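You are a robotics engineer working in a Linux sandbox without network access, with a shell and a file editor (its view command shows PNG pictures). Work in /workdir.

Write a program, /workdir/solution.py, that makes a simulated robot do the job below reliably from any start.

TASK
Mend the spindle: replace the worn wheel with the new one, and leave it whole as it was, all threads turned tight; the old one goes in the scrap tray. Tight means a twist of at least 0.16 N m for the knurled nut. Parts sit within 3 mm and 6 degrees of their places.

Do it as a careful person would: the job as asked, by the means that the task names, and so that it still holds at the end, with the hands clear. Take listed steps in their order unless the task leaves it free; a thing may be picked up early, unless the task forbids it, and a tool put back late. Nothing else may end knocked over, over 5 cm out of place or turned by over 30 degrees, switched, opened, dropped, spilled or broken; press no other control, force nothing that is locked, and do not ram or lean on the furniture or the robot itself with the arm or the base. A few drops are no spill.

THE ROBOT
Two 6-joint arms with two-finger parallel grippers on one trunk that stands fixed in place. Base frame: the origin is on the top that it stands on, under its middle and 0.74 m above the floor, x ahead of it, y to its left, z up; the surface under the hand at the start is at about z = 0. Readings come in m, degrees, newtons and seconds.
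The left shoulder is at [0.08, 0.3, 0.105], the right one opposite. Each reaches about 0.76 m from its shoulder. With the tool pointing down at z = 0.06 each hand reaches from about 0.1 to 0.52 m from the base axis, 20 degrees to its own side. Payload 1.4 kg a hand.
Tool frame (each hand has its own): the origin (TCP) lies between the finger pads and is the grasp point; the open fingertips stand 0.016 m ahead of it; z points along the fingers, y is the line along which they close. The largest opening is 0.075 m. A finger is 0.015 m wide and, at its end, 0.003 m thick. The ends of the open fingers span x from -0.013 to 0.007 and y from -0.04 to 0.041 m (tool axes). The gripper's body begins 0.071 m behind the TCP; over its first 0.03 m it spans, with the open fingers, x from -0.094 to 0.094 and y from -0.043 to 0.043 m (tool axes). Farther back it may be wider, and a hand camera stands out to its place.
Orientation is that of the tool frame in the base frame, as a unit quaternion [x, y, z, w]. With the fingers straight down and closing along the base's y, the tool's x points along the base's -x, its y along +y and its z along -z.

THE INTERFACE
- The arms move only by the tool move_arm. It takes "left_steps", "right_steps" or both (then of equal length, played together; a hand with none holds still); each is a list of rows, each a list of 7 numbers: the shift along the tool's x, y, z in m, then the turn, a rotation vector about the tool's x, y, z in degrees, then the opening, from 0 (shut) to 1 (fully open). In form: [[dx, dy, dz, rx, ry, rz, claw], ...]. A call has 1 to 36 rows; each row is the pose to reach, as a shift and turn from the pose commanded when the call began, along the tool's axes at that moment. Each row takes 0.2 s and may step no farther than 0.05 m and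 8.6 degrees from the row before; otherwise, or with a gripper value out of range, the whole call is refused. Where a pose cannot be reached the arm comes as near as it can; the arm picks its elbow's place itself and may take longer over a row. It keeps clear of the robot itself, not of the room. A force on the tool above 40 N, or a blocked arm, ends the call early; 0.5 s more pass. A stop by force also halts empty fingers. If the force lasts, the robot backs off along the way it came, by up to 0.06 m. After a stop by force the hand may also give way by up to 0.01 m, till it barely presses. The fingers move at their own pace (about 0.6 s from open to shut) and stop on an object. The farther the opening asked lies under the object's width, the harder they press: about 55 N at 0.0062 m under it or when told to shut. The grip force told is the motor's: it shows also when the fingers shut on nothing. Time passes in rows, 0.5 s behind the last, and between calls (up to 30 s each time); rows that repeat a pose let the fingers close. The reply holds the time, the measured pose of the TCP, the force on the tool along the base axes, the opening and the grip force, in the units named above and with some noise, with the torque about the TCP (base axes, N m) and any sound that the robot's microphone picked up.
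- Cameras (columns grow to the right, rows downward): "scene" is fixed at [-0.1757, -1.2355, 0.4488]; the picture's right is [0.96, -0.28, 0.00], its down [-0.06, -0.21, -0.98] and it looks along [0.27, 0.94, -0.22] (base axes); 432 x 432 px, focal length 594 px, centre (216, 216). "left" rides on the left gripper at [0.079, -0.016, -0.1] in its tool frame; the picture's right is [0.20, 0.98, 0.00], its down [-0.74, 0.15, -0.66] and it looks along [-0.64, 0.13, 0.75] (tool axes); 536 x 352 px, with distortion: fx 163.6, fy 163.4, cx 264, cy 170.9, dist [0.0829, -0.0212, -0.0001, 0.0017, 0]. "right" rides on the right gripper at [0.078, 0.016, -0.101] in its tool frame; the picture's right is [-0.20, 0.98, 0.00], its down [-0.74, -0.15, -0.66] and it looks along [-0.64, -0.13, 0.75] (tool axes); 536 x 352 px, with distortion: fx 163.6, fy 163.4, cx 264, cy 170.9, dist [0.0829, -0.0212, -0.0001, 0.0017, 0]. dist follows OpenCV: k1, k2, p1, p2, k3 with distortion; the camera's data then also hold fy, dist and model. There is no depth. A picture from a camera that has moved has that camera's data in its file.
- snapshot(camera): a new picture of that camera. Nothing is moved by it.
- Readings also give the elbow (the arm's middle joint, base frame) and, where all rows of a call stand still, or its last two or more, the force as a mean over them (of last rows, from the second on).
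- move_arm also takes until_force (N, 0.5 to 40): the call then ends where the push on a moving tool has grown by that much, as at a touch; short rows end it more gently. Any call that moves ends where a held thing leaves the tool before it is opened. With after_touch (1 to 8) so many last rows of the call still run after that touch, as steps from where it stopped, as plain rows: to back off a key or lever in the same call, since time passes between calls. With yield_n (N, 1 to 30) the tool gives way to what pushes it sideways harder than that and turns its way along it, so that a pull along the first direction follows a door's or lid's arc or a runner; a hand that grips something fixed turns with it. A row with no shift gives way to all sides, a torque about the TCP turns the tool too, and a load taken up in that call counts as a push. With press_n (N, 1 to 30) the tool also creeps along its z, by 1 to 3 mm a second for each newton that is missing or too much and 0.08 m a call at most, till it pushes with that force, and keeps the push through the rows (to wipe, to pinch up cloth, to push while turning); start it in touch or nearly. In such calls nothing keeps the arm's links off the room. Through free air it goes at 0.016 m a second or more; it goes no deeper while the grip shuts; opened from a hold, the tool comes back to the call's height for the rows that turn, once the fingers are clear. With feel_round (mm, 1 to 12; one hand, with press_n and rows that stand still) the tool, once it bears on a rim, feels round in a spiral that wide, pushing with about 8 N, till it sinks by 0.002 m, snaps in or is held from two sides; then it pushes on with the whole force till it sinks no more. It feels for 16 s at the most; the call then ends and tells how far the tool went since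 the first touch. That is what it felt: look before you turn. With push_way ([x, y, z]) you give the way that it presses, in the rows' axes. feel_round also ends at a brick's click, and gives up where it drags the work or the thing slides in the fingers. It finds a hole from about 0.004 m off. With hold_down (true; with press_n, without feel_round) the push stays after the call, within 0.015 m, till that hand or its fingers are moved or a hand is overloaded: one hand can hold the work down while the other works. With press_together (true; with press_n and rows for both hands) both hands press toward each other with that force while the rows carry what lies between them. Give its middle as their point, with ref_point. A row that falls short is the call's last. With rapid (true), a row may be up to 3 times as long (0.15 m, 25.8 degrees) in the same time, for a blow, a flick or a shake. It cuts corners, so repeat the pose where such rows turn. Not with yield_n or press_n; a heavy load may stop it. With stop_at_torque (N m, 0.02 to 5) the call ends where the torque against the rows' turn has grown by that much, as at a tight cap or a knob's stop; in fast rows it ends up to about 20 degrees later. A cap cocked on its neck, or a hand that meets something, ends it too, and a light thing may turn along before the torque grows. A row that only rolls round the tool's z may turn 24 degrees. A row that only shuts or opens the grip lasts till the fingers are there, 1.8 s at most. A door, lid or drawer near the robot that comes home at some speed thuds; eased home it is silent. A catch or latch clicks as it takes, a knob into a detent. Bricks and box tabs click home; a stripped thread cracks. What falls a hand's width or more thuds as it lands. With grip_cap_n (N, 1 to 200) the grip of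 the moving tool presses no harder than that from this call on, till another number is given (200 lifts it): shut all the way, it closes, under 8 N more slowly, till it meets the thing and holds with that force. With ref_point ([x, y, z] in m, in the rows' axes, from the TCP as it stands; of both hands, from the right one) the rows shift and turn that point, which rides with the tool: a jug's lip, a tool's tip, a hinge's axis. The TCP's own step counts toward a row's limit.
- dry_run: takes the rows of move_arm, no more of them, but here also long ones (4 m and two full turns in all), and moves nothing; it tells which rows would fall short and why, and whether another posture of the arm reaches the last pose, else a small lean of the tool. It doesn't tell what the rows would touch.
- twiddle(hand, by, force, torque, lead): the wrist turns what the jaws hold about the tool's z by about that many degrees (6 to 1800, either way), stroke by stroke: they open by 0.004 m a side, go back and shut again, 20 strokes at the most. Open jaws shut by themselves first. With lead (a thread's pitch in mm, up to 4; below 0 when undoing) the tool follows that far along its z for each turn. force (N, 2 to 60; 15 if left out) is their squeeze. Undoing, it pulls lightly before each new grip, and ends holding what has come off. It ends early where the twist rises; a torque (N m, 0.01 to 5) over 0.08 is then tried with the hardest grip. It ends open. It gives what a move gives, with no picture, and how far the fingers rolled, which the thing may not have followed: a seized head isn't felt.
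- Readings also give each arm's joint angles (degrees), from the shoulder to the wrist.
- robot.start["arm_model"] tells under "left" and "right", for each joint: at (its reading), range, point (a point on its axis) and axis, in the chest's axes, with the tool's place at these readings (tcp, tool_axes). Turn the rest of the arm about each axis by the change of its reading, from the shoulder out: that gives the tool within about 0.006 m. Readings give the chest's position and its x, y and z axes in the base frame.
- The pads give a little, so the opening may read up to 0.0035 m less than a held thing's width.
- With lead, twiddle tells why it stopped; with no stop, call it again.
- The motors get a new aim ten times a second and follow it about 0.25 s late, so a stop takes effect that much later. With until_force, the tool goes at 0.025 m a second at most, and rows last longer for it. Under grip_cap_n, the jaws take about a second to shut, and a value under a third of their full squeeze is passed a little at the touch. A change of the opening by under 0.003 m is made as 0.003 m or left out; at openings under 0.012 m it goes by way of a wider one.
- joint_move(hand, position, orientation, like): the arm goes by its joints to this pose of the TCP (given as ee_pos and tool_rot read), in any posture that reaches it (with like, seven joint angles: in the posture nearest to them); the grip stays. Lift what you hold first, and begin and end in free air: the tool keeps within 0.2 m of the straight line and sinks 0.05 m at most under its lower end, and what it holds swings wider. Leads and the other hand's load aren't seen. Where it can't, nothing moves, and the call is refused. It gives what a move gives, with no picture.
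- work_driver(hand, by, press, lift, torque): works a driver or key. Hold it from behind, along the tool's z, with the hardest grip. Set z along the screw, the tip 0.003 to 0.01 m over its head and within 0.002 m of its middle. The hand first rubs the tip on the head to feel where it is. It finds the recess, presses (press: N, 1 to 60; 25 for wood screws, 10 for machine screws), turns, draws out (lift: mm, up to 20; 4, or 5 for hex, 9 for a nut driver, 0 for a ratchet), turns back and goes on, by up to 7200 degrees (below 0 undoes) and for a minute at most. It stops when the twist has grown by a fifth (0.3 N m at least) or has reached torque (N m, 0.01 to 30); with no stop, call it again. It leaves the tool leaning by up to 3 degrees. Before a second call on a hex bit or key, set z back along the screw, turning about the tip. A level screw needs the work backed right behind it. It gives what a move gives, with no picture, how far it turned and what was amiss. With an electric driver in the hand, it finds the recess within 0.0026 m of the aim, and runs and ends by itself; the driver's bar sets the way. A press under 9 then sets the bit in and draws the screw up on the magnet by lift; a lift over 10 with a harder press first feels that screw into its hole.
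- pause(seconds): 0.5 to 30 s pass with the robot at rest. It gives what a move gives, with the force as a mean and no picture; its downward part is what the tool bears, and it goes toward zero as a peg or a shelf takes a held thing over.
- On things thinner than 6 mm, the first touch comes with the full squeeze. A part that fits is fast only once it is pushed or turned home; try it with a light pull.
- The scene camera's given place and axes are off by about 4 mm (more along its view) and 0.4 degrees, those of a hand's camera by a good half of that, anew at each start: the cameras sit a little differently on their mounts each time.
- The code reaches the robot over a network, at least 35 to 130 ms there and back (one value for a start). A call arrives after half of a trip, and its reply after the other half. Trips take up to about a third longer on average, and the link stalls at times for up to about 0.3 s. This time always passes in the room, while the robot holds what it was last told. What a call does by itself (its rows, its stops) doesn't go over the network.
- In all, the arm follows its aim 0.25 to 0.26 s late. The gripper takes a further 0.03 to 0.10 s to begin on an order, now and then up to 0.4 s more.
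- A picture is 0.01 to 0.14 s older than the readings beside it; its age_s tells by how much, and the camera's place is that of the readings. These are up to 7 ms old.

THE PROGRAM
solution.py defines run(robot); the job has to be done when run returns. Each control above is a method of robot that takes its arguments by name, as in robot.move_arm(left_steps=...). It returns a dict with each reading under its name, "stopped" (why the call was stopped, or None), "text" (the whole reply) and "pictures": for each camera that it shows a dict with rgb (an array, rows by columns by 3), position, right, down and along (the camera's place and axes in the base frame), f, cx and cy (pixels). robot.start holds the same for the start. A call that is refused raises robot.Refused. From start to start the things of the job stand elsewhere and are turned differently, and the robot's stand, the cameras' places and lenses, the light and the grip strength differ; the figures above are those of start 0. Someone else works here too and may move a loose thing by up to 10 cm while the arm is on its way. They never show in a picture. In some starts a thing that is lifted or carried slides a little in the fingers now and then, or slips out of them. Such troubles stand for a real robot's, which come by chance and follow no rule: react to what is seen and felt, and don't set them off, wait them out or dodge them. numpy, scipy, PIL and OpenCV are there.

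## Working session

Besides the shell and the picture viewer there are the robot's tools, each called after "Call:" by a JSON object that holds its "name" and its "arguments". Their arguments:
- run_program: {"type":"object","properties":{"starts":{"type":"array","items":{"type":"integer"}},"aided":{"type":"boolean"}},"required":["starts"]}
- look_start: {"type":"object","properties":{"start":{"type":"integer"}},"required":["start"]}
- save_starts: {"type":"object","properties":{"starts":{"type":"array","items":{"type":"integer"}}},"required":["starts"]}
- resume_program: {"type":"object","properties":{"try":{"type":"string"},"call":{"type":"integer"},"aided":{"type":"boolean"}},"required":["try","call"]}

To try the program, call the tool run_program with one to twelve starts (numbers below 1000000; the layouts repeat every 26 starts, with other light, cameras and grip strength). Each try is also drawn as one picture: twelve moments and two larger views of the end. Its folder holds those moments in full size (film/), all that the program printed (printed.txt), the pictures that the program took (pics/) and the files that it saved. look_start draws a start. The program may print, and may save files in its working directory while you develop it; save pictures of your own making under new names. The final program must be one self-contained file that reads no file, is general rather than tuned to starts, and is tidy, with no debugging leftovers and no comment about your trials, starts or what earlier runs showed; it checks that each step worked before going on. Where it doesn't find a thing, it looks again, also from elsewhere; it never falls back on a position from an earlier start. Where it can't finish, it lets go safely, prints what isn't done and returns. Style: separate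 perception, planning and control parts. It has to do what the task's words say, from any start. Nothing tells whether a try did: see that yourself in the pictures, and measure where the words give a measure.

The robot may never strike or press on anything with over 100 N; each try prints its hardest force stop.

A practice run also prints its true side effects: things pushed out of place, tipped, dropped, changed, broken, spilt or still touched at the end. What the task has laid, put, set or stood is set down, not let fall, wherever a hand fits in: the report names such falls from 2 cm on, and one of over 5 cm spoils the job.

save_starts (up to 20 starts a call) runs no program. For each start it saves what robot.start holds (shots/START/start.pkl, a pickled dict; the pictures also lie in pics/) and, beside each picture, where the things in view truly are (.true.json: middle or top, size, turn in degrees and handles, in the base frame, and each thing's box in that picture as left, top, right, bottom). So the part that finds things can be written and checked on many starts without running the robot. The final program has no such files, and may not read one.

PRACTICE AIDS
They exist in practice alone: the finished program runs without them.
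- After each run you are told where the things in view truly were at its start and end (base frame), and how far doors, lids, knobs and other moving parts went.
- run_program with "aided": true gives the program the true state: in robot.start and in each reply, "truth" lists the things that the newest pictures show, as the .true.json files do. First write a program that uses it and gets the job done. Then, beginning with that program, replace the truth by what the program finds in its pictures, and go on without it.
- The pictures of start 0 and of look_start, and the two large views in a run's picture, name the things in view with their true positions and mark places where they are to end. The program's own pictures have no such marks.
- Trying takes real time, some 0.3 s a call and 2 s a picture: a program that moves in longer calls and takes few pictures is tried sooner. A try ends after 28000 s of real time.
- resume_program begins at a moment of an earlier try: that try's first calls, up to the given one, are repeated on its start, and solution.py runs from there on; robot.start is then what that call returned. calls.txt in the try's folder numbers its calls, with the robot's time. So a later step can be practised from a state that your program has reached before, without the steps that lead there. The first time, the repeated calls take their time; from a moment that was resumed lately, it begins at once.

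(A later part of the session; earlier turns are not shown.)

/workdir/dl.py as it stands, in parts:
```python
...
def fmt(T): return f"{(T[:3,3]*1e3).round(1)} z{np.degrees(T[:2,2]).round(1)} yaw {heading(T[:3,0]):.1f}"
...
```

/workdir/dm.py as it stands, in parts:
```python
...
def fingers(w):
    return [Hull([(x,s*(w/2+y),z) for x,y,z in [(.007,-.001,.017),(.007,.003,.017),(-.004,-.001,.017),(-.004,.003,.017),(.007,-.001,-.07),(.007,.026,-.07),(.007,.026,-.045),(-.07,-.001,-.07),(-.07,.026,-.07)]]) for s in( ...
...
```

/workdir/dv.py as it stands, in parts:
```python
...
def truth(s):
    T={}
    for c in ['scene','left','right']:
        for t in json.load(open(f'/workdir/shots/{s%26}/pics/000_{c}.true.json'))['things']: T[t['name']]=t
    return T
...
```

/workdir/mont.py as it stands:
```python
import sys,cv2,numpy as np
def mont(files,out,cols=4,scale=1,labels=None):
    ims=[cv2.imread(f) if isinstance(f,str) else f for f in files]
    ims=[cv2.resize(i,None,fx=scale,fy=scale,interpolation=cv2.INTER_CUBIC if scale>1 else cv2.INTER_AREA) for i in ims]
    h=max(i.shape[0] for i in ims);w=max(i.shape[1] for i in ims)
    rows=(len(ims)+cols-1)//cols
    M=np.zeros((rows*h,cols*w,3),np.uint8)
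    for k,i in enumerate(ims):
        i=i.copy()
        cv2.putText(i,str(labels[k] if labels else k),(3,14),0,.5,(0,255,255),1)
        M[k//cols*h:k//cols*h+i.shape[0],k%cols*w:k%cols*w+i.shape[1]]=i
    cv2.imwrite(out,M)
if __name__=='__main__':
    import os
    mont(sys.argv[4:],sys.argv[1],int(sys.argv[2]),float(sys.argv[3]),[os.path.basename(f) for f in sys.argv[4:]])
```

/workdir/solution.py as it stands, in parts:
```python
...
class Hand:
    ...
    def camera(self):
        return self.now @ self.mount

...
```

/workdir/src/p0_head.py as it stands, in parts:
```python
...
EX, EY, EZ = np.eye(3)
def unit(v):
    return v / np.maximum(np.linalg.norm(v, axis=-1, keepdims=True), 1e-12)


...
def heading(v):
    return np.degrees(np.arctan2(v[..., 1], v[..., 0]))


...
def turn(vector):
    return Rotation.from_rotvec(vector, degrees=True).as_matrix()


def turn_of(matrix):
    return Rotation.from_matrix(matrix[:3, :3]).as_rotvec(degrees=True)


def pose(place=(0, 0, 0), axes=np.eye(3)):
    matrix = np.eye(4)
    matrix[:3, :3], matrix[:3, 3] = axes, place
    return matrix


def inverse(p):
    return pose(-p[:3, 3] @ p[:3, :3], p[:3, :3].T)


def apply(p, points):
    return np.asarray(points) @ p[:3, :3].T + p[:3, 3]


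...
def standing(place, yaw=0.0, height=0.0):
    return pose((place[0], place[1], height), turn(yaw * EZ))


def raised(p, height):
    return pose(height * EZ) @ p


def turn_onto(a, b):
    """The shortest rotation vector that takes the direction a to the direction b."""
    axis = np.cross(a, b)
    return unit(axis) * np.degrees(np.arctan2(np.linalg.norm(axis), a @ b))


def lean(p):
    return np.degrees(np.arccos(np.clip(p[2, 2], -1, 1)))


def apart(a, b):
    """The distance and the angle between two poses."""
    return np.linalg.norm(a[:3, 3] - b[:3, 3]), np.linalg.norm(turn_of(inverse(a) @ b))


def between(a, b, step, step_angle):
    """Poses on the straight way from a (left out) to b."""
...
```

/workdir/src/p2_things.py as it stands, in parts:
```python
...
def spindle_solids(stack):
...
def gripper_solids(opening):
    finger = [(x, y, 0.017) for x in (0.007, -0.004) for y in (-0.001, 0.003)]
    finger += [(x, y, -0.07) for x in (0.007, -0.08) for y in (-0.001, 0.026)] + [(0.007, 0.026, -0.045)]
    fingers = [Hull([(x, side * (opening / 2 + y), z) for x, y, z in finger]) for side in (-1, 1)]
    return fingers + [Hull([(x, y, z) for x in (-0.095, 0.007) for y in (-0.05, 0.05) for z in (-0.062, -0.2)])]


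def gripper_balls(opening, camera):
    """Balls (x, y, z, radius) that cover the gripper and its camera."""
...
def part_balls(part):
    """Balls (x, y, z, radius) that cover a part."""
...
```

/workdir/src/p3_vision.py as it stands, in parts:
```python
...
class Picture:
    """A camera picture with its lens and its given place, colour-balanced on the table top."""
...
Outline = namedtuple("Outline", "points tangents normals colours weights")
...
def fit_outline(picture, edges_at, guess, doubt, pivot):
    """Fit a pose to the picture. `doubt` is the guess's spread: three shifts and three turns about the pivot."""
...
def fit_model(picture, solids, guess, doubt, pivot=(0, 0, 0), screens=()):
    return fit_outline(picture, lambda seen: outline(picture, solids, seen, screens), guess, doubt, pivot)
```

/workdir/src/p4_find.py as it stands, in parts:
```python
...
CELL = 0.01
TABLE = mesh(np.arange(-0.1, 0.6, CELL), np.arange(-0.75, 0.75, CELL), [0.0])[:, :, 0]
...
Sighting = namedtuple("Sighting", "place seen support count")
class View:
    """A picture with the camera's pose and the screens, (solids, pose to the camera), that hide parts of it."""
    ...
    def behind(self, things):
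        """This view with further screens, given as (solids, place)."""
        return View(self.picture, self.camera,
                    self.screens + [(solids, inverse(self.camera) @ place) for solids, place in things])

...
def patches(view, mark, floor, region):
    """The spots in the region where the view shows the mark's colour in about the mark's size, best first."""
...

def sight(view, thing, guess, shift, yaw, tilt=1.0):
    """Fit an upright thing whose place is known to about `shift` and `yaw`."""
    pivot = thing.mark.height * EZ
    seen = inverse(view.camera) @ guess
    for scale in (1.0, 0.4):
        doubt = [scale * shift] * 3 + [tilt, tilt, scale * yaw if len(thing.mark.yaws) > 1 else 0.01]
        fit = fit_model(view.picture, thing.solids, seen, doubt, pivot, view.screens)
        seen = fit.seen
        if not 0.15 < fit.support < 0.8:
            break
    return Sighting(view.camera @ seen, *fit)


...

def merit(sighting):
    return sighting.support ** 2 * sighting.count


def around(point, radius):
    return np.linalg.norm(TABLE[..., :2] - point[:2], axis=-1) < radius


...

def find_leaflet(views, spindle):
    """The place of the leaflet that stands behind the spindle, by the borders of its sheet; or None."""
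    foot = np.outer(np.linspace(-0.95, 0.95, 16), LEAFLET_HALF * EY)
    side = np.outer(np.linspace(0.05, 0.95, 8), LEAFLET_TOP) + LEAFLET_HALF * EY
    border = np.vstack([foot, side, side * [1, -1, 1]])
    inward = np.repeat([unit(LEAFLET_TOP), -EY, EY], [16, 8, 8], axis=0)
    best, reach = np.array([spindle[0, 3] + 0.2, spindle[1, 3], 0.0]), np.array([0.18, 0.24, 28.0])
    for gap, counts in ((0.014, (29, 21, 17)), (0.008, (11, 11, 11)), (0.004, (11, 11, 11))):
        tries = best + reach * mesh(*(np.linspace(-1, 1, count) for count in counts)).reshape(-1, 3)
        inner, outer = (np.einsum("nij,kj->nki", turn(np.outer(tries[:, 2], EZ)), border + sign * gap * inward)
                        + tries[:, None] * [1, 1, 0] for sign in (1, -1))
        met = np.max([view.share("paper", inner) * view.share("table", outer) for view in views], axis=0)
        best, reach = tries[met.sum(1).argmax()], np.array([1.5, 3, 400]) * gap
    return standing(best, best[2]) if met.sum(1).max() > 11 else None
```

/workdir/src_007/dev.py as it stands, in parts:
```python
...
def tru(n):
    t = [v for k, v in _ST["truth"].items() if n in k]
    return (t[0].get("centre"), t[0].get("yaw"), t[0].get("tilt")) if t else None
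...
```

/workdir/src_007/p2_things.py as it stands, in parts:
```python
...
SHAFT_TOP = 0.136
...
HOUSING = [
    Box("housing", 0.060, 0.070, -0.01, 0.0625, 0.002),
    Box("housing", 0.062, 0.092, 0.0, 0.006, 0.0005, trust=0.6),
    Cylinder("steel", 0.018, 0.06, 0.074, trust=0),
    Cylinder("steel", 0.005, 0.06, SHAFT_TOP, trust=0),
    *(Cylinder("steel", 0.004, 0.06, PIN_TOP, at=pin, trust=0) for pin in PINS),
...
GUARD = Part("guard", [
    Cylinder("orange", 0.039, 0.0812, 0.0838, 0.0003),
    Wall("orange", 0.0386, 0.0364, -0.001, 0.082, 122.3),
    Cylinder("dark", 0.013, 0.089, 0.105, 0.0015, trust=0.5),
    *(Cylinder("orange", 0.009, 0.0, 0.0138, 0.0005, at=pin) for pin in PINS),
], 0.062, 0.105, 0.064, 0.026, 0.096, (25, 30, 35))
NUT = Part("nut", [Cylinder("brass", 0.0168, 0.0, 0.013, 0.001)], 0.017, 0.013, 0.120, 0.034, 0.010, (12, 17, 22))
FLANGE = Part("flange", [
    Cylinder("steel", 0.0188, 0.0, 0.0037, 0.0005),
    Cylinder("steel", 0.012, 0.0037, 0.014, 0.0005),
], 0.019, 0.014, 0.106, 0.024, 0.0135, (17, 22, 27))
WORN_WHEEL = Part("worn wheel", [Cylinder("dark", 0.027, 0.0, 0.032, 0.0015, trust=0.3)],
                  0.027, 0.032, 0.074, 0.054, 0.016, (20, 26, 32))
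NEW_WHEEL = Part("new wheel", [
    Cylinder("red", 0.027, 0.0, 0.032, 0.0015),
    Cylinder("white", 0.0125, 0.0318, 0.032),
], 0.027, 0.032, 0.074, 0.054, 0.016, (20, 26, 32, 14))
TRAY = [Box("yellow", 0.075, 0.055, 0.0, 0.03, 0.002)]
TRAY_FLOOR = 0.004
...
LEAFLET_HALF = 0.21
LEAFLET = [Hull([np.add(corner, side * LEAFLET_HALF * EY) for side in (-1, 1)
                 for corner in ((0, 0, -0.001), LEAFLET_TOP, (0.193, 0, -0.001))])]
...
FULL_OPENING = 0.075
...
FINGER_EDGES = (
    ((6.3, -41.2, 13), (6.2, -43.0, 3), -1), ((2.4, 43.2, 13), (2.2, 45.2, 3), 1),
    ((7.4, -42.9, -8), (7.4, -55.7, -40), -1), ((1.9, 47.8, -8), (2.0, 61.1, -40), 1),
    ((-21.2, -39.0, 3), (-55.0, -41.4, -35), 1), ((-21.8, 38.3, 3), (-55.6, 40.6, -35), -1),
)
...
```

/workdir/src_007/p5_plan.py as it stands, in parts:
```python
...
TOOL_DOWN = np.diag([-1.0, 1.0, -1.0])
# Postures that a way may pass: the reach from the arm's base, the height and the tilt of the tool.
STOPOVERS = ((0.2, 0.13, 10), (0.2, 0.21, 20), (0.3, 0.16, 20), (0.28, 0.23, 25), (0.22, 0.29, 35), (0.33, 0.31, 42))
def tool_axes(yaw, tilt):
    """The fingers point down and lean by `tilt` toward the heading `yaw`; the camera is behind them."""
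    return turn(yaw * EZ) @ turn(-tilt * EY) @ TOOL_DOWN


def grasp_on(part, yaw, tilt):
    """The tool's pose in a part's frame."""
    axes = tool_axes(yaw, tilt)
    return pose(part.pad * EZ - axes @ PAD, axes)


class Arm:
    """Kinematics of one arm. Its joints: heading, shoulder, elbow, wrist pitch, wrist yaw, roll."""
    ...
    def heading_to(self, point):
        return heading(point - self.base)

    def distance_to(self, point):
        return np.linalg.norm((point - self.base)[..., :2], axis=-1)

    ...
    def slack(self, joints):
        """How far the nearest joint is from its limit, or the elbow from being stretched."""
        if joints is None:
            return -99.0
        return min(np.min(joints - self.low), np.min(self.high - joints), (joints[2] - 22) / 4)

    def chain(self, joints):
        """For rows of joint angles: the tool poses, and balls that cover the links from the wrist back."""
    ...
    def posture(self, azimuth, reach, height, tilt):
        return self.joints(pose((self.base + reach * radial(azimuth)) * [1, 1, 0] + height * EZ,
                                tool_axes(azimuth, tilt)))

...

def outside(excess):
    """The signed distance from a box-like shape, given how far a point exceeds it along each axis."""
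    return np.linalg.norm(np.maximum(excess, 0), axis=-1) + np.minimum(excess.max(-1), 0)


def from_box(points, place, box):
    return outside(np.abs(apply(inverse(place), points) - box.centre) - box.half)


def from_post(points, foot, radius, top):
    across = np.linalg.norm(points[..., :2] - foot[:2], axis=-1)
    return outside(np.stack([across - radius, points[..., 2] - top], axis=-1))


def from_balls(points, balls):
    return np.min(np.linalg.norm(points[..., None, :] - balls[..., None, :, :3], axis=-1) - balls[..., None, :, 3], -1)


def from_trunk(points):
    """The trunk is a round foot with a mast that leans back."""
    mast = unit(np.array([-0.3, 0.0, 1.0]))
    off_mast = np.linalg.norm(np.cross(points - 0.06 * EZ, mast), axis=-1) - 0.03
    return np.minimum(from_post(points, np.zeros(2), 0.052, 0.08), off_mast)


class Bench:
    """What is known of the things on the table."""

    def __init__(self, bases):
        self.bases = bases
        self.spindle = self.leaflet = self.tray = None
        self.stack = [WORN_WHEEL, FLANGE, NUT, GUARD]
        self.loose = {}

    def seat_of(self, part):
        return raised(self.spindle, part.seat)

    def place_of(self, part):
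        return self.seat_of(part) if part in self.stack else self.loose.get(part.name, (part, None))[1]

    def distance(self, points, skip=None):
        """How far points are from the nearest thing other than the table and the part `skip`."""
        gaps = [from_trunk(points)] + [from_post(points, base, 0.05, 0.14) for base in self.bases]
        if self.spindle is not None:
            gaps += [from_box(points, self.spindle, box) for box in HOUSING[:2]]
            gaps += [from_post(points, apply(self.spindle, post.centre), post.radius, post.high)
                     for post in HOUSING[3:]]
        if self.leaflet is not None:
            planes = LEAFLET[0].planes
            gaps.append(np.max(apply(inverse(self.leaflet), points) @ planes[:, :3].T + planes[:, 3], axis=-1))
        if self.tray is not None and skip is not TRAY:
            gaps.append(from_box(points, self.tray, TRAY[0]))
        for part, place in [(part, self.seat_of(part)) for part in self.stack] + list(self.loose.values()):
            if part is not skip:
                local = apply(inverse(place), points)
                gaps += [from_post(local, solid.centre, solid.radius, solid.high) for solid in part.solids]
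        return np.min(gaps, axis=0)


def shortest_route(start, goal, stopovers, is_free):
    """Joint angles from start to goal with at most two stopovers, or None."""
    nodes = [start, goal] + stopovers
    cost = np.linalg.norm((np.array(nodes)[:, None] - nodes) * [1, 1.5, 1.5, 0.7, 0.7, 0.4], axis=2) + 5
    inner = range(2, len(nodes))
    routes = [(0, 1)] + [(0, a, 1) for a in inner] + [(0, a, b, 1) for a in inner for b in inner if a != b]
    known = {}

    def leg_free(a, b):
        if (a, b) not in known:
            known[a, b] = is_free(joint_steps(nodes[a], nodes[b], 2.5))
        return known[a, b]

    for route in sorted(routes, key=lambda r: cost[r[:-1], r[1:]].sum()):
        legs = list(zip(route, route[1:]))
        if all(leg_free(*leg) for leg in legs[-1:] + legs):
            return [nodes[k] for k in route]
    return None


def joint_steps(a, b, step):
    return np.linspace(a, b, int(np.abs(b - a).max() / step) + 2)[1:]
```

```bash
cd /workdir && python3 - <<'EOF'
s=open('src/p4_find.py').read()
a=s.index("def sight(");b=s.index("def merit(")
s=s[:a]+'''def sight(view, thing, guess, shift, tilt=1.0):
    """Fit an upright thing whose place is known to about `shift`."""
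    pivot, seen = thing.mark.height * EZ, inverse(view.camera) @ guess
    for scale in (1.0, 0.4):
        doubt = [scale * shift] * 3 + [tilt, tilt, scale * 10 if len(thing.mark.yaws) > 1 else 0.01]
        seen, support, count = fit_model(view.picture, thing.solids, seen, doubt, pivot, view.screens)
        if not 0.2 < support < 0.8:
            break
    # The known height tells the distance better than the size does, unless the thing is very near.
    mark = apply(view.camera @ seen, pivot)
    ray = mark - view.camera[:3, 3]
    mark += ray * (guess[2, 3] + pivot[2] - mark[2]) / ray[2] * (0.4 if np.linalg.norm(ray) < 0.22 else 1.0)
    return Sighting(standing(mark, yaw_of(view.camera @ seen), mark[2] - pivot[2]), seen, support, count)


def search(view, thing, region, floor=0.0, tilt=1.0):
    """All sightings of an upright thing in a region of the table, best first."""
    found = []
    for spot in patches(view, thing.mark, floor, region):
        shift = 0.003 + 0.12 * thing.mark.radius + 0.006 * tilt * np.linalg.norm(spot - view.camera[:3, 3])
        tries = [sight(view, thing, standing(spot, yaw, floor), shift, tilt) for yaw in thing.mark.yaws]
        found.append(max(tries, key=merit))
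        if merit(found[-1]) > 90:
            break
    return sorted((s for s in found if convincing(s, thing)), key=merit, reverse=True)


def convincing(sighting, thing):
    return sighting.support > 0.58 and sighting.count >= (60 if len(thing.mark.yaws) > 1 else 20)


'''+s[b:]
s=s.replace('''def find_leaflet(views, spindle):
    """The place of the leaflet that stands behind the spindle, by the borders of its sheet; or None."""''','''def find_leaflet(views, x, y):
    """The place of a leaflet that stands about there, by the borders of its sheet; or None."""''').replace("np.array([spindle[0, 3] + 0.2, spindle[1, 3], 0.0])","np.array([x, y, 0.0])")
s+='''def find_leaflets(views, spindle):
    """The leaflet behind the spindle and those of the work places beside it."""
    x, y = spindle[0, 3] + 0.2, spindle[1, 3]
    middle = find_leaflet(views, x, y)
    y = y if middle is None else middle[1, 3]
    beside = [find_leaflet(views, x, y + side * 3.1 * LEAFLET_HALF) for side in (-1, 1)]
    return [place for place in [middle] + beside if place is not None]


def find_mount(picture, given):
    """A hand camera's pose on the tool, by the outline of the open fingers."""
    starts, ends, sides = (np.repeat(np.array(column, float), 16, axis=0) for column in zip(*FINGER_EDGES))
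    points = (starts + np.tile(np.linspace(0, 1, 16), len(FINGER_EDGES))[:, None] * (ends - starts)) / 1000
    edges = Outline(points, unit(ends - starts), np.outer(sides, EY), np.full(len(sides), "dark"), np.ones(len(sides)))
    fit = fit_outline(picture, lambda seen: edges, inverse(given), [0.003] * 3 + [0.25] * 3, given[:3, 3])
    return inverse(fit.seen) if fit.support > 0.4 else None


def find_spindle_again(view, spindle, stack, tool):
    """The spindle's pose in the camera's frame, or None."""
    for shift, angle in ((0.003, 1.2), (0.009, 3.0)):
        fit = fit_model(view.picture, spindle_solids(stack), inverse(view.camera) @ spindle, [shift] * 3 + [angle] * 3,
                        apply(inverse(spindle), tool[:3, 3]), view.screens)
        note("    spindle", round(fit.support, 2), fit.count)  #dbg
        if fit.support > 0.5 and fit.count > 45:
            return fit.seen
    return None


def find_in_hand(view, part, guess):
    """The pose in the camera's frame of a part that may have slid in the fingers, or None."""
    fits = []
    for shift, angle in ((0.002, 3.0), (0.005, 8.0)):
        doubt = np.array([shift] * 3 + [angle, angle, angle if part is GUARD else 0.01])
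        fit = fit_model(view.picture, part.solids, guess, doubt, part.pad * EZ, view.screens)
        fits.append(fit_model(view.picture, part.solids, fit.seen, doubt / 2, part.pad * EZ, view.screens))
        if fits[-1].support > 0.7:
            break
    best = max(fits, key=merit)
    note("    in hand", [(round(f.support, 2), f.count) for f in fits])  #dbg
    return best.seen if best.support > 0.35 else None


def find_on_spindle(view, part, spindle, heights):
    """The pose in the spindle's frame of a part that sits on it at about one of the heights, or None."""
    view = view.behind([(HOUSING[3:5], spindle)])
    fits = [fit_model(view.picture, part.solids, inverse(view.camera) @ raised(spindle, height),
                      [0.0003, 0.0003, 0.003, 1.0, 1.0, 2.0], screens=view.screens) for height in heights]
    best = max(fits, key=merit)
    place = inverse(spindle) @ view.camera @ best.seen
    note("    on spindle", part.name, round(best.support, 2), best.count, fmt(place), tru(part.name))  #dbg
    return place if best.support > 0.4 and np.linalg.norm(place[:2, 3]) < 0.003 else None


'''
open('src/p4_find.py','w').write(s)

s=open('src/p0_head.py').read()
s=s.replace('''def turn_onto(a, b):
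    """The shortest rotation vector that takes the direction a to the direction b."""
    axis = np.cross(a, b)
    return unit(axis) * np.degrees(np.arctan2(np.linalg.norm(axis), a @ b))
''','''def yaw_of(p):
    return heading(p[:3, 0])
''')
open('src/p0_head.py','w').write(s)

s=open('src/p5_plan.py').read()
a=s.index("class Bench:");b=s.index("def shortest_route")
s=s[:a]+'''class Bench:
    """What is known of the things on the table."""

    def __init__(self):
        self.arms = []
        self.spindle = None
        self.leaflets = []
        self.bare = np.zeros(TABLE.shape[:2], bool)
        self.stack = {part.name: (part, part.seat) for part in STACK}
        self.loose = {}

    def place_of(self, thing):
        if thing.name in self.stack:
            return raised(self.spindle, self.stack[thing.name][1])
        return self.loose.get(thing.name, (thing, None))[1]

    def forget(self, thing):
        self.stack.pop(thing.name, None)
        self.loose.pop(thing.name, None)

    def things(self, skip=None):
        """(solids, place) of all that is known, but for the thing `skip`."""
        return ([(spindle_solids(self.stack.values()), self.spindle)] + [(LEAFLET, place) for place in self.leaflets]
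                + [(thing.solids, place) for thing, place in self.loose.values() if thing is not skip])

    def distance(self, points, skip=()):
        """How far points are from the nearest thing, other than the table and the things named in `skip`."""
        gaps = [from_trunk(points)] + [from_post(points, arm.base, 0.06, 0.14) for arm in self.arms]
        planes = LEAFLET[0].planes
        gaps += [np.max(apply(inverse(place), points) @ planes[:, :3].T + planes[:, 3], -1) for place in self.leaflets]
        things = [(thing.solids, place) for thing, place in self.loose.values() if thing.name not in skip]
        if self.spindle is not None:
            stack = [entry for name, entry in self.stack.items() if name not in skip]
            things.append((spindle_solids(stack), self.spindle))
        for solids, place in things:
            local = apply(inverse(place), points)
            gaps += [from_solid(local, solid) for solid in solids]
        return np.min(gaps, axis=0)


'''+s[b:]
s=s.replace('''def from_box(points, place, box):
    return outside(np.abs(apply(inverse(place), points) - box.centre) - box.half)


''','').replace('''def from_balls(''','''def from_solid(points, solid):
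    if isinstance(solid, Box):
        return outside(np.abs(points - solid.centre) - solid.half)
    return np.maximum(from_post(points, solid.centre, solid.radius, solid.high), -points[..., 2])


def from_balls(''')
s=s.replace('''def outside(excess):''','''def calibrate(arm, bearings):
    """Where the spindle stands in an arm's own terms, and how far its joints are from their readings.

    A bearing is a pair of joint readings and the tool's pose in the spindle's frame.
    """
    joints, tools = map(np.array, zip(*bearings))

    def misses(x):
        miss = arm.chain(joints + [0, *x[4:]])[0] - standing(x, x[3], x[2]) @ tools
        return np.concatenate([miss[:, :3, 3].ravel() / 0.002, miss[:, :3, :3].ravel() / 0.012,
                               x[4:] / [2, 2, 2, 3, 3], [x[2] / 0.005]])

    first = arm.tool(joints[0]) @ inverse(tools[0])
    x = least_squares(misses, [*first[:2, 3], 0, yaw_of(first), 0, 0, 0, 0, 0], loss="soft_l1", x_scale="jac").x
    return standing(x, x[3], x[2]), x[4:]


def outside(excess):''')
s=s.rstrip()+'''


def ease(hand, part, grasp, place, yaws, rise, skip=()):
    """For each yaw of a part at a place: how well the hand gets there from `rise` over it; -inf if it doesn't."""
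    scores = np.full(len(yaws), -np.inf)
    on_tool = hand.tool_balls(part.gap)
    for k, yaw in enumerate(yaws):
        tool = standing(place[:3, 3], yaw, place[2, 3]) @ grasp
        path = [hand.arm.joints(raised(tool, lift)) for lift in np.linspace(0, rise, 3)]
        slack = min(map(hand.slack, path))
        if slack > 2.5:
            gap = hand.clearance(path, on_tool, (part.name, *skip), floor=-0.03).min()
            if gap > 0.002:
                scores[k] = min(gap, 0.02) / 0.02 + min(slack, 8) / 20 - abs(path[0][5]) / 200
    return scores


def tray_spots(tray):
    return [tray @ pose((x, 0, TRAY_FLOOR)) for x in (0, -0.025, 0.025)]


def plan_grasp(hands, bench, part, goal):
    """The hand and the tool's pose with which a part is best taken in order to bring it to the goal, or None."""
    place, plans = bench.place_of(part), []
    rise = max(CLEAR - place[2, 3], HOVER) if part.name in bench.stack else HOVER
    in_tray = [TRAY.name] if lies_in_tray(bench, place) else []
    for hand in hands:
        yaws = hand.arm.heading_to(place[:3, 3]) + YAWS
        for rank, tilt in enumerate(part.tilts):
            grasp = grasp_on(part, 0, tilt)
            scores = ease(hand, part, grasp, place, yaws, rise, in_tray)
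            if np.isinf(scores.max()):
                continue
            if goal == "spindle":
                there = ease(hand, part, grasp, raised(bench.spindle, part.seat),
                             yaws + yaw_of(bench.spindle) - yaw_of(place), CLEAR - part.seat)
                scores += there if part is GUARD else there.max()
            elif goal == "tray":
                scores += max(ease(hand, part, grasp, spot, YAWS, TRAY_HOVER, [TRAY.name]).max()
                              for spot in tray_spots(bench.place_of(TRAY)))
            score = scores.max() - 0.1 * rank - hand.arm.distance_to(bench.spindle[:3, 3])
            plans.append((score, hand, standing(place[:3, 3], yaws[scores.argmax()], place[2, 3]) @ grasp))
    best = max(plans, key=lambda plan: plan[0], default=(-np.inf,))
    return best[1:] if np.isfinite(best[0]) else None


def plan_landing(hand, places, rise, turns_freely=True, skip=()):
    """The best of the places for the held part, turned to suit the hand; or None."""
    best, best_score = None, -np.inf
    for place in places:
        yaws = hand.arm.heading_to(place[:3, 3]) + YAWS if turns_freely else [yaw_of(place)]
        scores = ease(hand, hand.part, inverse(hand.held), place, yaws, rise, skip)
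        if scores.max() > best_score + 0.15:
            best, best_score = standing(place[:3, 3], yaws[scores.argmax()], place[2, 3]), scores.max()
    return best


def parking_spots(hand, bench, part):
    """Places on the bare table with room round them, within easy reach and near the spindle; best first."""
    room = distance_transform_edt(bench.bare) * CELL - part.radius
    gap = bench.distance(TABLE + 0.01 * EZ) - part.radius
    score = (np.minimum(room, 0.05) + np.minimum(gap, 0.07) - 0.5 * np.maximum(0.25 - hand.arm.distance_to(TABLE), 0)
             - 0.5 * np.maximum(hand.arm.distance_to(TABLE) - 0.38, 0)
             - (0.02 if part is GUARD else 0.08) * np.linalg.norm(TABLE - bench.spindle[:3, 3], axis=-1))
    score[(room < 0.012) | (gap < 0.025) | ~around(bench.spindle[:3, 3], WORK_RADIUS - 0.05)] = -np.inf
    spots = []
    while len(spots) < 8 and np.isfinite(score.max()):
        spots.append(standing(TABLE.reshape(-1, 3)[score.argmax()]))
        score[around(spots[-1][:3, 3], 0.04)] = -np.inf
    return spots


def stroke_yaws(hand, bench):
    """The tool's yaws, in rising order, through which the hand can turn the nut in one stroke."""
    yaws = hand.arm.heading_to(bench.spindle[:3, 3]) + np.linspace(-60, 60, 17)
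    free = np.isfinite(ease(hand, NUT, grasp_on(NUT, 0, NUT.tilts[0]), raised(bench.spindle, NUT.seat), yaws, 0.018))
    runs = np.split(np.flatnonzero(free), np.flatnonzero(np.diff(np.flatnonzero(free)) > 1) + 1)
    return yaws[max(runs, key=len)]


def lies_in_tray(bench, place):
    tray = bench.place_of(TRAY)
    return tray is not None and np.all(np.abs((inverse(tray) @ place)[:2, 3]) < TRAY.solids[0].half[:2])


'''
s=s.replace('''# Postures that a way''','''WORK_RADIUS = 0.48
YAWS = np.arange(-180, 180, 15.0)
# The height of a part's foot when it is clear of the shaft, and how far over a part or the tray the hand waits.
CLEAR = SHAFT_TOP + 0.014
HOVER = 0.04
TRAY_HOVER = 0.055
# Postures that a way''')
open('src/p5_plan.py','w').write(s)
EOF
cat > src/p6_hand.py <<'EOF'
# ======================================================================================
# Control
# ======================================================================================


class Trouble(Exception):
    """A step did not work out."""


class Hand:
    """One arm with its gripper and camera.

    The arm's base and joints are not quite where the robot tells. `told` is the arm in the robot's terms, as are
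    `read` and `aim`; `arm`, `now` and all targets are true, as far as the camera has shown.
    """

    def __init__(self, robot, side, bench):
        self.robot, self.side, self.bench = robot, side, bench
        self.told = Arm(robot.start["arm_model"][side], robot.start["chest position"])
        self.arm = copy(self.told)
        self.reply = robot.start
        self.aim = self.read
        self.offset = self.usual_offset = np.zeros(6)
        self.bearings = []
        self.opening = FULL_OPENING
        self.mount = inverse(self.read) @ Picture(robot.start["pictures"][side]).given
        self.part = self.held = self.other = None

    @property
    def read(self):
        return pose(self.reply[self.side + "_ee_pos"],
                    Rotation.from_quat(self.reply[self.side + "_tool_rot"]).as_matrix())

    @property
    def width(self):
        return self.reply[self.side + "_width"]

    @property
    def twist(self):
        """The torque on the tool about the upright, in N m."""
        return self.reply[self.side + "_wrist_torque"][2]

    @property
    def joints(self):
        return self.told.joints(self.read) + self.offset

    @property
    def now(self):
        return self.arm.tool(self.joints)

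    @property
    def load(self):
        """The pose of the held part."""
        return self.now @ self.held

    @property
    def outward(self):
        return np.sign(self.arm.base[1])

    def solve(self, tool):
        joints = self.arm.joints(tool)
        if joints is None:
            raise Trouble(f"a pose is out of the {self.side} arm's reach")
        return joints

    def look(self):
        picture = Picture(self.robot.snapshot(camera=self.side)["pictures"][self.side])
        return View(picture, self.now @ self.mount, [(gripper_solids(self.width), inverse(self.mount))])

    def recalibrate(self):
        """Place the arm's base and joints so that they agree with all its bearings on the spindle."""
        frame, offsets = calibrate(self.told, self.bearings)
        change = self.bench.spindle @ inverse(frame)
        self.arm.base = apply(change, self.told.base)
        self.offset = self.usual_offset = np.array([yaw_of(change), *offsets])

    def anchor(self, seen):
        """Take over where the camera sees the spindle now; this holds until the arm travels."""
        readings, tool = self.told.joints(self.read), inverse(self.mount @ seen)
        self.bearings.append((readings, tool))
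        self.recalibrate()
        self.offset = self.solve(self.bench.spindle @ tool) - readings

    def slack(self, joints):
        return -99.0 if joints is None else self.arm.slack(joints - self.offset)

    def tool_balls(self, opening=None, loaded=False):
        balls = gripper_balls(opening or max(self.opening, self.width), self.mount[:3, 3])
        if not loaded or self.part is None:
            return balls
        load = part_balls(self.part)
        return np.vstack([balls, np.column_stack([apply(self.held, load[:, :3]), load[:, 3]])])

    def clearance(self, joints, on_tool, skip=(), floor=0.0):
        """For rows of joint angles: the smallest gap between this arm and anything else."""
        tool, links = self.arm.balls(joints, on_tool)
        other = np.concatenate(self.other.arm.balls(self.other.joints, self.other.tool_balls()), axis=1)[0]
        balls = np.concatenate([tool, links[:, :9]], axis=1)
        points = balls[..., :3]
        gaps = np.min([self.bench.distance(points, skip), from_balls(points, other) - 0.02, points[..., 2] - floor], 0)
        own = from_balls(tool[..., :3], links[:, 5:]) - tool[..., 3] - 0.012
        return np.minimum((gaps - balls[..., 3]).min(1), own.min(1))

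    def send(self, aims, **options):
        """Move through poses in the robot's terms. False if it stopped short."""
        for first in range(0, len(aims), 36):
            ways = [inverse(self.aim) @ aim for aim in aims[first:first + 36]]
            rows = [[*way[:3, 3].tolist(), *turn_of(way).tolist(), float(self.opening / FULL_OPENING)] for way in ways]
            self.reply = self.robot.move_arm(**{self.side + "_steps": rows}, **options)
            self.aim = aims[first:first + 36][-1]
            distance, angle = apart(self.aim, self.read)
            if self.reply["stopped"] or "out of reach" in self.reply["text"] or distance > 0.03 or angle > 8:
                note("STOP", self.side, self.reply["stopped"], round(distance, 4), round(angle, 1))  #dbg
                self.aim = self.read
                return False
        return True

    def follow(self, path, rest=0, **options):
        """Move through true joint angles, then stand for `rest` rows. False if it stopped short."""
        path = np.clip(np.array(path) - self.offset, self.arm.low + 0.7, self.arm.high - 0.7)
        aims = [self.aim]
        for aim in self.told.chain(path)[0]:
            aims += between(aims[-1], aim, 0.048, 8.4)
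        arrived = self.send(aims[1:] + aims[-1:] * rest, **options)
        if self.part is not None and self.width < self.part.width / 3:
            name, self.part = self.part.name, None
            raise Trouble(f"the {name} slipped out of the fingers")
        return arrived

    def move(self, target, speed=0.06, rest=1, **options):
        """Move straight to a pose."""
        return self.follow([self.solve(step) for step in between(self.now, target, speed * 0.2, 6)], rest, **options)

    def creep(self, target):
        """Make a short move, aiming beyond the pose by as much as the joints' friction holds back."""
        goal = self.solve(target)
        lead = self.told.joints(self.aim) - self.told.joints(self.read)
        miss = goal - self.joints
        lead = np.where((lead * miss < 0) & (np.abs(miss) > 0.04), 0.1 * np.sign(miss), lead)
        self.follow([goal + np.clip(lead + 0.3 * np.clip(miss, -0.3, 0.3), -1, 1)], rest=1)

    def settle(self, target):
        for _ in range(4):
            distance, angle = apart(target, self.now)
            if distance < 0.0007 and angle < 0.8:
                return
            self.creep(target)

    def travel(self, target):
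        """Go to a pose or to joint angles by a way that keeps clear of everything."""
        self.offset = self.usual_offset
        goal = self.solve(target) if np.ndim(target) == 2 else target
        for _ in range(3):
            if np.abs(goal - self.joints).max() < 1.5:
                return
            route = self.route_to(goal)
            if self.follow(self.paced(np.concatenate([joint_steps(a, b, 0.5) for a, b in zip(route, route[1:])])), 1):
                return
        raise Trouble(f"the {self.side} arm was stopped on its way")

    def paced(self, path):
        """Thin a dense path out to one entry a row, easing in and out."""
        tools = self.arm.chain(path)[0]
        turns = Rotation.from_matrix(tools[:, :3, :3])
        steps = np.maximum(np.linalg.norm(np.diff(tools[:, :3, 3], axis=0), axis=1) / 0.03,
                           np.degrees((turns[:-1].inv() * turns[1:]).magnitude()) / 7)
        rows = np.concatenate([[0], np.cumsum(steps)])
        speeds = np.array([0.3, 0.7] + [1] * max(0, int(np.ceil(rows[-1])) - 2) + [0.7, 0.3])
        return path[np.minimum(np.searchsorted(rows, np.cumsum(speeds) / speeds.sum() * rows[-1]), len(path) - 1)]

    def route_to(self, goal):
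        start, on_tool = self.joints, self.tool_balls(loaded=True)
        ends = self.clearance([start, goal], on_tool)
        stopovers = [self.arm.joints(raised(self.arm.tool(end), lift))
                     for end in (start, goal) for lift in (0.03, 0.06, 0.1, 0.15)]
        for share in np.linspace(0, 1, 4):
            middle = start + share * (goal - start)
            for reach, height, tilt in STOPOVERS:
                stopovers.append(self.arm.posture(middle[0], reach, height, tilt))
                stopovers.append(np.concatenate([stopovers[-1][:4], middle[4:]]))
        stopovers = [joints for joints in stopovers if self.slack(joints) > 1]
        for margin in (0.025, 0.012):
            def is_free(path):
                eased = [gap - 0.002 + 0.04 * margin * np.abs(path - end).max(1) for gap, end in zip(ends, (start, goal))]
                return np.all(self.clearance(path, on_tool) >= np.minimum(margin, np.minimum(*eased)))

            route = shortest_route(start, goal, stopovers, is_free)
            if route:
                note("  route", self.side, len(route), margin, ends.round(3), goal.round())  #dbg
                return route
        raise Trouble(f"the {self.side} arm finds no free way")

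    def rest(self):
        self.travel(self.arm.posture(15 * self.outward, 0.2, 0.21, 20))

    def set_opening(self, opening, **options):
        self.opening = opening
        self.send([self.aim], **options)

    def grip(self, part, force=200):
        """Shut the fingers on a part; open them again if they are not on it."""
        self.set_opening(0.0, grip_cap_n=force)
        if not -0.004 < self.width - part.width < 0.002:
            note("grip width", self.width)  #dbg
            self.set_opening(max(part.gap, min(self.width + 0.006, FULL_OPENING)))
            raise Trouble(f"the fingers missed the {part.name}")

    def touch_down(self, target):
        """Lower the held part, from just over the tool's pose `target`, until it stands."""
        self.move(raised(target, 0.008))
        for height in np.arange(0.004, -0.02, -0.003):
            if not self.follow([self.solve(raised(target, height))]):
                break
            if self.read[2, 3] - self.aim[2, 3] > 0.0045:
                note("  down", round(height, 3), fmt(self.load), self.reply[self.side + "_wrist_force"])  #dbg
                self.follow([self.solve(raised(target, height + 0.003))])
                return
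        raise Trouble(f"the {self.part.name} did not come to stand")

    def let_go(self):
        part, self.part = self.part, None
        self.set_opening(part.gap)


EOF
python3 - <<'EOF'
s=open('/workdir/src/p5_plan.py').read()
s=s.replace('''        if joints is None:
            return -99.0
''','')
open('/workdir/src/p5_plan.py','w').write(s)
EOF
cat > t9.py <<'EOF'
from dl import *
import builtins
def note(*a): pass
class FR:
    def __init__(s,st): s.start=st;s.r=dict(st);s.rows=0
    def move_arm(s,**k):
        for h in('left','right'):
            if h+'_steps' in k:
                r=k[h+'_steps'][-1];s.rows+=len(k[h+'_steps']);T=pose(s.r[h+'_ee_pos'],Rotation.from_quat(s.r[h+'_tool_rot']).as_matrix())@pose(r[:3],turn(r[3:6]))
                s.r={**s.r,h+'_ee_pos':T[:3,3],h+'_tool_rot':Rotation.from_matrix(T[:3,:3]).as_quat(),h+'_width':r[6]*.075,'stopped':None,'text':''}
        return s.r
def setup(s):
    T=truth(s);r=FR(start(s));b=Bench();hs=[Hand(r,x,b) for x in('left','right')];hs[0].other,hs[1].other=hs[1],hs[0];b.arms=[h.arm for h in hs]
    tp=lambda n,d=90:standing(T[n]['centre'],T[n]['yaw']+d)
    b.spindle=tp('wheel guard');b.leaflets=[tp('leaflet')@pose([-.0965,0,0])];b.loose={'tray':(TRAY,tp('scrap tray',0)),'new wheel':(NEW_WHEEL,tp('new wheel'))}
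    b.bare=(b.distance(TABLE+.002*EZ)>.005)&(TABLE[...,0]>.06)
    for h in hs: h.move(pose(h.now[:3,3]*[1,1,0]+[-.02,0,.22],tool_axes(h.joints[0],25)))
    for h in hs: h.rest()
    return r,b,hs
if __name__=='__main__':
  for s in map(int,sys.argv[1:]):
    r,b,hs=setup(s);o=[];t0=time.time()
    for part,goal in((GUARD,'table'),(NUT,'table'),(FLANGE,'table'),(WORN_WHEEL,'tray'),(NEW_WHEEL,'spindle'),(FLANGE,'spindle'),(NUT,'spindle'),(GUARD,'spindle')):
      try:
        p=plan_grasp(hs,b,part,goal)
        if p is None: o.append(part.name+' NO GRASP');b.forget(part);continue
        h,tool=p;h.other.rest();pl=b.place_of(part);rise=max(CLEAR-pl[2,3],HOVER) if part.name in b.stack else HOVER
        h.opening=part.gap;h.travel(raised(tool,rise));g=h.clearance([h.solve(tool)],h.tool_balls(),[part.name],-.03)[0]
        txt=f"{part.name[:2]} {h.side[0]} t{180-lean(tool):.0f} r{h.solve(tool)[5]:.0f} g{g*1e3:.0f}"
        if part is NUT: txt+=f' n{len(stroke_yaws(h,b))}'
        h.part=part;h.set_opening(part.width);h.held=inverse(tool)@(pl if part is GUARD else standing(pl[:3,3],heading(tool[:3,2]),pl[2,3]));b.forget(part)
        rise={'table':HOVER,'tray':TRAY_HOVER,'spindle':CLEAR-part.seat}[goal]
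        L=plan_landing(h,{'table':lambda:parking_spots(h,b,part),'tray':lambda:tray_spots(b.place_of(TRAY)),'spindle':lambda:[raised(b.spindle,part.seat)]}[goal](),rise,not(part is GUARD and goal=='spindle'),['tray'] if goal=='tray' else [])
        if L is None: o.append(txt+' NO LANDING');h.part=None;continue
        h.travel(raised(L,rise)@inverse(h.held));txt+=f">r{h.joints[5]:.0f}"+(f" {L[0,3]:.2f},{L[1,3]:.2f}" if goal=='table' else '')
        if goal=='spindle': b.stack[part.name]=(part,part.seat)
        else: b.loose[part.name]=(part,L)
        h.part=None;h.set_opening(part.gap);o.append(txt)
      except Trouble as e: o.append(part.name+' TROUBLE '+str(e));h.part=None
    for h in hs: h.rest()
    print(s,' | '.join(o),r.rows,f'{time.time()-t0:.0f}s',flush=True)
EOF
export OMP_NUM_THREADS=1; (python3 t9.py $(seq 0 12) > /tmp/a.txt 2>&1 &  python3 t9.py $(seq 13 25) > /tmp/b.txt 2>&1; wait); cat /tmp/a.txt /tmp/b.txt
```

```text
Traceback (most recent call last):
  File "/workdir/t9.py", line 22, in <module>
    r,b,hs=setup(s);o=[];t0=time.time()
           ~~~~~^^^
  File "/workdir/t9.py", line 18, in setup
    for h in hs: h.rest()
                 ~~~~~~^^
  File "<string>", line 194, in rest
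  File "<string>", line 156, in travel
  File "<string>", line 189, in route_to
NameError: name 'note' is not defined. Did you mean: 'None'?
Traceback (most recent call last):
  File "/workdir/t9.py", line 22, in <module>
    r,b,hs=setup(s);o=[];t0=time.time()
           ~~~~~^^^
  File "/workdir/t9.py", line 18, in setup
    for h in hs: h.rest()
                 ~~~~~~^^
  File "<string>", line 194, in rest
  File "<string>", line 156, in travel
  File "<string>", line 189, in route_to
NameError: name 'note' is not defined. Did you mean: 'None'?
```

```bash
cd /workdir && cat >> dl.py <<'EOF'
VERB=[0]
def note(*a):
    if VERB[0]: print(*a)
def tru(n): return ''
def turn_onto(a, b):
    axis = np.cross(a, b)
    return unit(axis) * np.degrees(np.arctan2(np.linalg.norm(axis), a @ b))
EOF
export OMP_NUM_THREADS=1; (python3 t9.py $(seq 0 12) > /tmp/a.txt 2>&1 &  python3 t9.py $(seq 13 25) > /tmp/b.txt 2>&1; wait); cat /tmp/a.txt /tmp/b.txt
```

```text
0 gu r t30 r0 g19>r2 0.18,-0.58 | nu r t12 r0 g11 n17>r-0 0.31,-0.55 | fl r t17 r0 g6>r-0 0.28,0.05 | wo r t20 r-32 g18>r0 | ne r t26 r-104 g22>r-51 | fl r t17 r0 g36>r0 | nu r t12 r0 g32 n17>r-0 | gu r t30 r0 g91>r-2 349 5s
1 gu r t25 r0 g19>r1 0.43,-0.37 | nu r t12 r0 g11 n17>r-0 0.29,-0.41 | fl r t17 r0 g6>r-0 0.22,-0.49 | wo r t20 r0 g18>r0 | ne r t20 r-0 g23>r-0 | fl r t17 r-0 g36>r0 | nu r t12 r-0 g26 n17>r0 | gu r t25 r0 g97>r-1 358 5s
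2 gu r t25 r0 g19>r1 0.31,-0.35 | nu r t12 r0 g11 n17>r0 0.30,-0.23 | fl r t17 r0 g6>r0 0.24,-0.48 | wo r t20 r0 g18>r0 | new wheel NO GRASP | fl r t17 r-0 g36>r-0 | nu r t12 r0 g27 n17>r-0 | gu r t25 r0 g54>r-1 300 4s
3 gu r t30 r-0 g19>r2 0.23,-0.49 | nu r t12 r0 g11 n17>r0 0.27,0.01 | fl r t17 r0 g6>r-0 0.37,-0.47 | wo r t20 r-32 g18>r-0 | ne r t20 r-64 g27>r-32 | fl r t17 r0 g36>r-0 | nu r t12 r0 g29 n17>r-0 | gu r t30 r0 g45>r-3 324 5s
4 gu r t25 r0 g19>r1 0.30,-0.37 | nu r t12 r0 g11 n17>r14 0.44,-0.34 | fl r t17 r0 g6>r-0 0.22,-0.49 | wo r t20 r0 g18>r0 | ne r t20 r-63 g23>r-0 | fl r t17 r0 g36>r-0 | nu r t12 r14 g27 n17>r-0 | gu r t25 r0 g48>r-1 351 5s
5 gu r t25 r0 g19>r1 0.28,-0.42 | nu r t12 r0 g11 n17>r0 0.41,-0.38 | fl r t17 r0 g6>r15 0.15,-0.49 | wo r t20 r0 g18>r0 | ne r t20 r-65 g19>r0 | fl r t17 r15 g21>r0 | nu r t12 r0 g25 n17>r0 | gu r t25 r0 g48>r-1 368 6s
6 gu l t25 r0 g19>r3 0.44,0.30 | nu l t12 r0 g11 n17>r0 0.34,0.12 | fl l t17 r0 g6>r0 0.31,0.39 | wo l t20 r0 g18>r-32 | ne r t20 r48 g23>r-0 | flange NO GRASP | nu r t22 r-30 g29 n17>r-0 | guard NO GRASP 261 4s
7 gu r t30 r0 g19>r2 0.33,-0.42 | nu r t12 r-0 g11 n17>r-0 0.23,-0.53 | fl r t17 r0 g6>r-15 0.34,-0.55 | wo r t20 r-32 g18>r0 | ne r t20 r48 g39>r-32 | fl r t17 r-15 g36>r0 | nu r t12 r0 g32 n17>r0 | gu r t30 r0 g80>r-3 365 4s
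8 gu r t25 r0 g19>r1 0.31,-0.42 | nu r t12 r0 g11 n17>r-0 0.43,-0.37 | fl r t17 r0 g6>r-0 0.18,-0.49 | wo r t32 r0 g18>r0 | ne r t20 r32 g28>r-0 | fl r t17 r0 g22>r0 | nu r t12 r0 g28 n17>r0 | gu r t25 r0 g74>r-1 373 5s
9 gu r t30 r0 g19>r2 0.27,-0.52 | nu r t12 r0 g11 n17>r-0 0.15,0.01 | fl r t17 r0 g6>r0 0.13,-0.58 | wo r t20 r-32 g18>r-0 | ne r t20 r48 g35>r-32 | fl r t17 r-0 g36>r-0 | nu r t12 r0 g31 n17>r-0 | gu r t30 r0 g91>r-3 372 5s
10 gu l t25 r0 g19>r-3 0.18,0.50 | nu l t12 r0 g11 n17>r0 0.13,-0.10 | fl l t17 r0 g6>r-0 0.34,0.46 | wo l t20 r0 g18>r-32 | ne l t20 r-30 g32>r-0 | fl l t17 r0 g36>r0 | nu l t12 r0 g25 n17>r0 | gu l t25 r0 g34>r3 336 4s
11 gu r t25 r0 g19>r1 0.22,-0.49 | nu r t12 r0 g11 n17>r14 0.27,-0.25 | fl r t17 r0 g6>r15 0.27,-0.37 | wo r t20 r0 g18>r-0 | ne r t14 r15 g7>r-0 | fl r t17 r15 g32>r-0 | nu r t12 r14 g32 n17>r-0 | gu r t25 r0 g46>r-1 321 4s
12 gu r t30 r0 g19>r2 0.35,-0.45 | nu r t12 r0 g11 n17>r-0 0.25,-0.57 | fl r t17 r0 g6>r-0 0.13,-0.59 | wo r t20 r-32 g18>r0 | ne r t20 r16 g24>r-32 | fl r t17 r0 g36>r0 | nu r t12 r0 g32 n17>r0 | gu r t30 r0 g71>r-2 389 4s
13 gu r t30 r0 g19>r2 0.38,-0.43 | nu r t12 r0 g11 n17>r-0 0.29,0.00 | fl r t17 r0 g6>r-0 0.24,-0.48 | wo r t20 r-32 g18>r-0 | ne r t20 r-48 g28>r-32 | fl r t17 r0 g36>r-0 | nu r t12 r0 g25 n17>r0 | gu r t30 r0 g84>r-3 309 3s
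14 gu r t30 r0 g19>r2 0.34,-0.49 | nu r t12 r0 g11 n17>r-0 0.19,-0.52 | fl r t17 r0 g6>r15 0.27,-0.01 | wo r t20 r-32 g18>r0 | ne r t20 r32 g19>r-32 | fl r t17 r15 g24>r-0 | nu r t12 r0 g32 n17>r-0 | gu r t30 r-0 g77>r-2 327 4s
15 gu r t30 r0 g19>r2 0.36,-0.45 | nu r t12 r0 g11 n17>r-0 0.21,-0.50 | fl r t17 r0 g6>r-0 0.13,-0.57 | wo r t20 r-32 g18>r0 | ne r t20 r-65 g30>r-32 | fl r t17 r0 g36>r0 | nu r t12 r-0 g32 n17>r0 | gu r t30 r0 g79>r-3 353 4s
Traceback (most recent call last):
  File "/workdir/t9.py", line 25, in <module>
    p=plan_grasp(hs,b,part,goal)
  File "<string>", line 233, in plan_grasp
  File "<string>", line 290, in lies_in_tray
ValueError: matmul: Input operand 1 does not have enough dimensions (has 0, gufunc core with signature (n?,k),(k,m?)->(n?,m?) requires 1)
```

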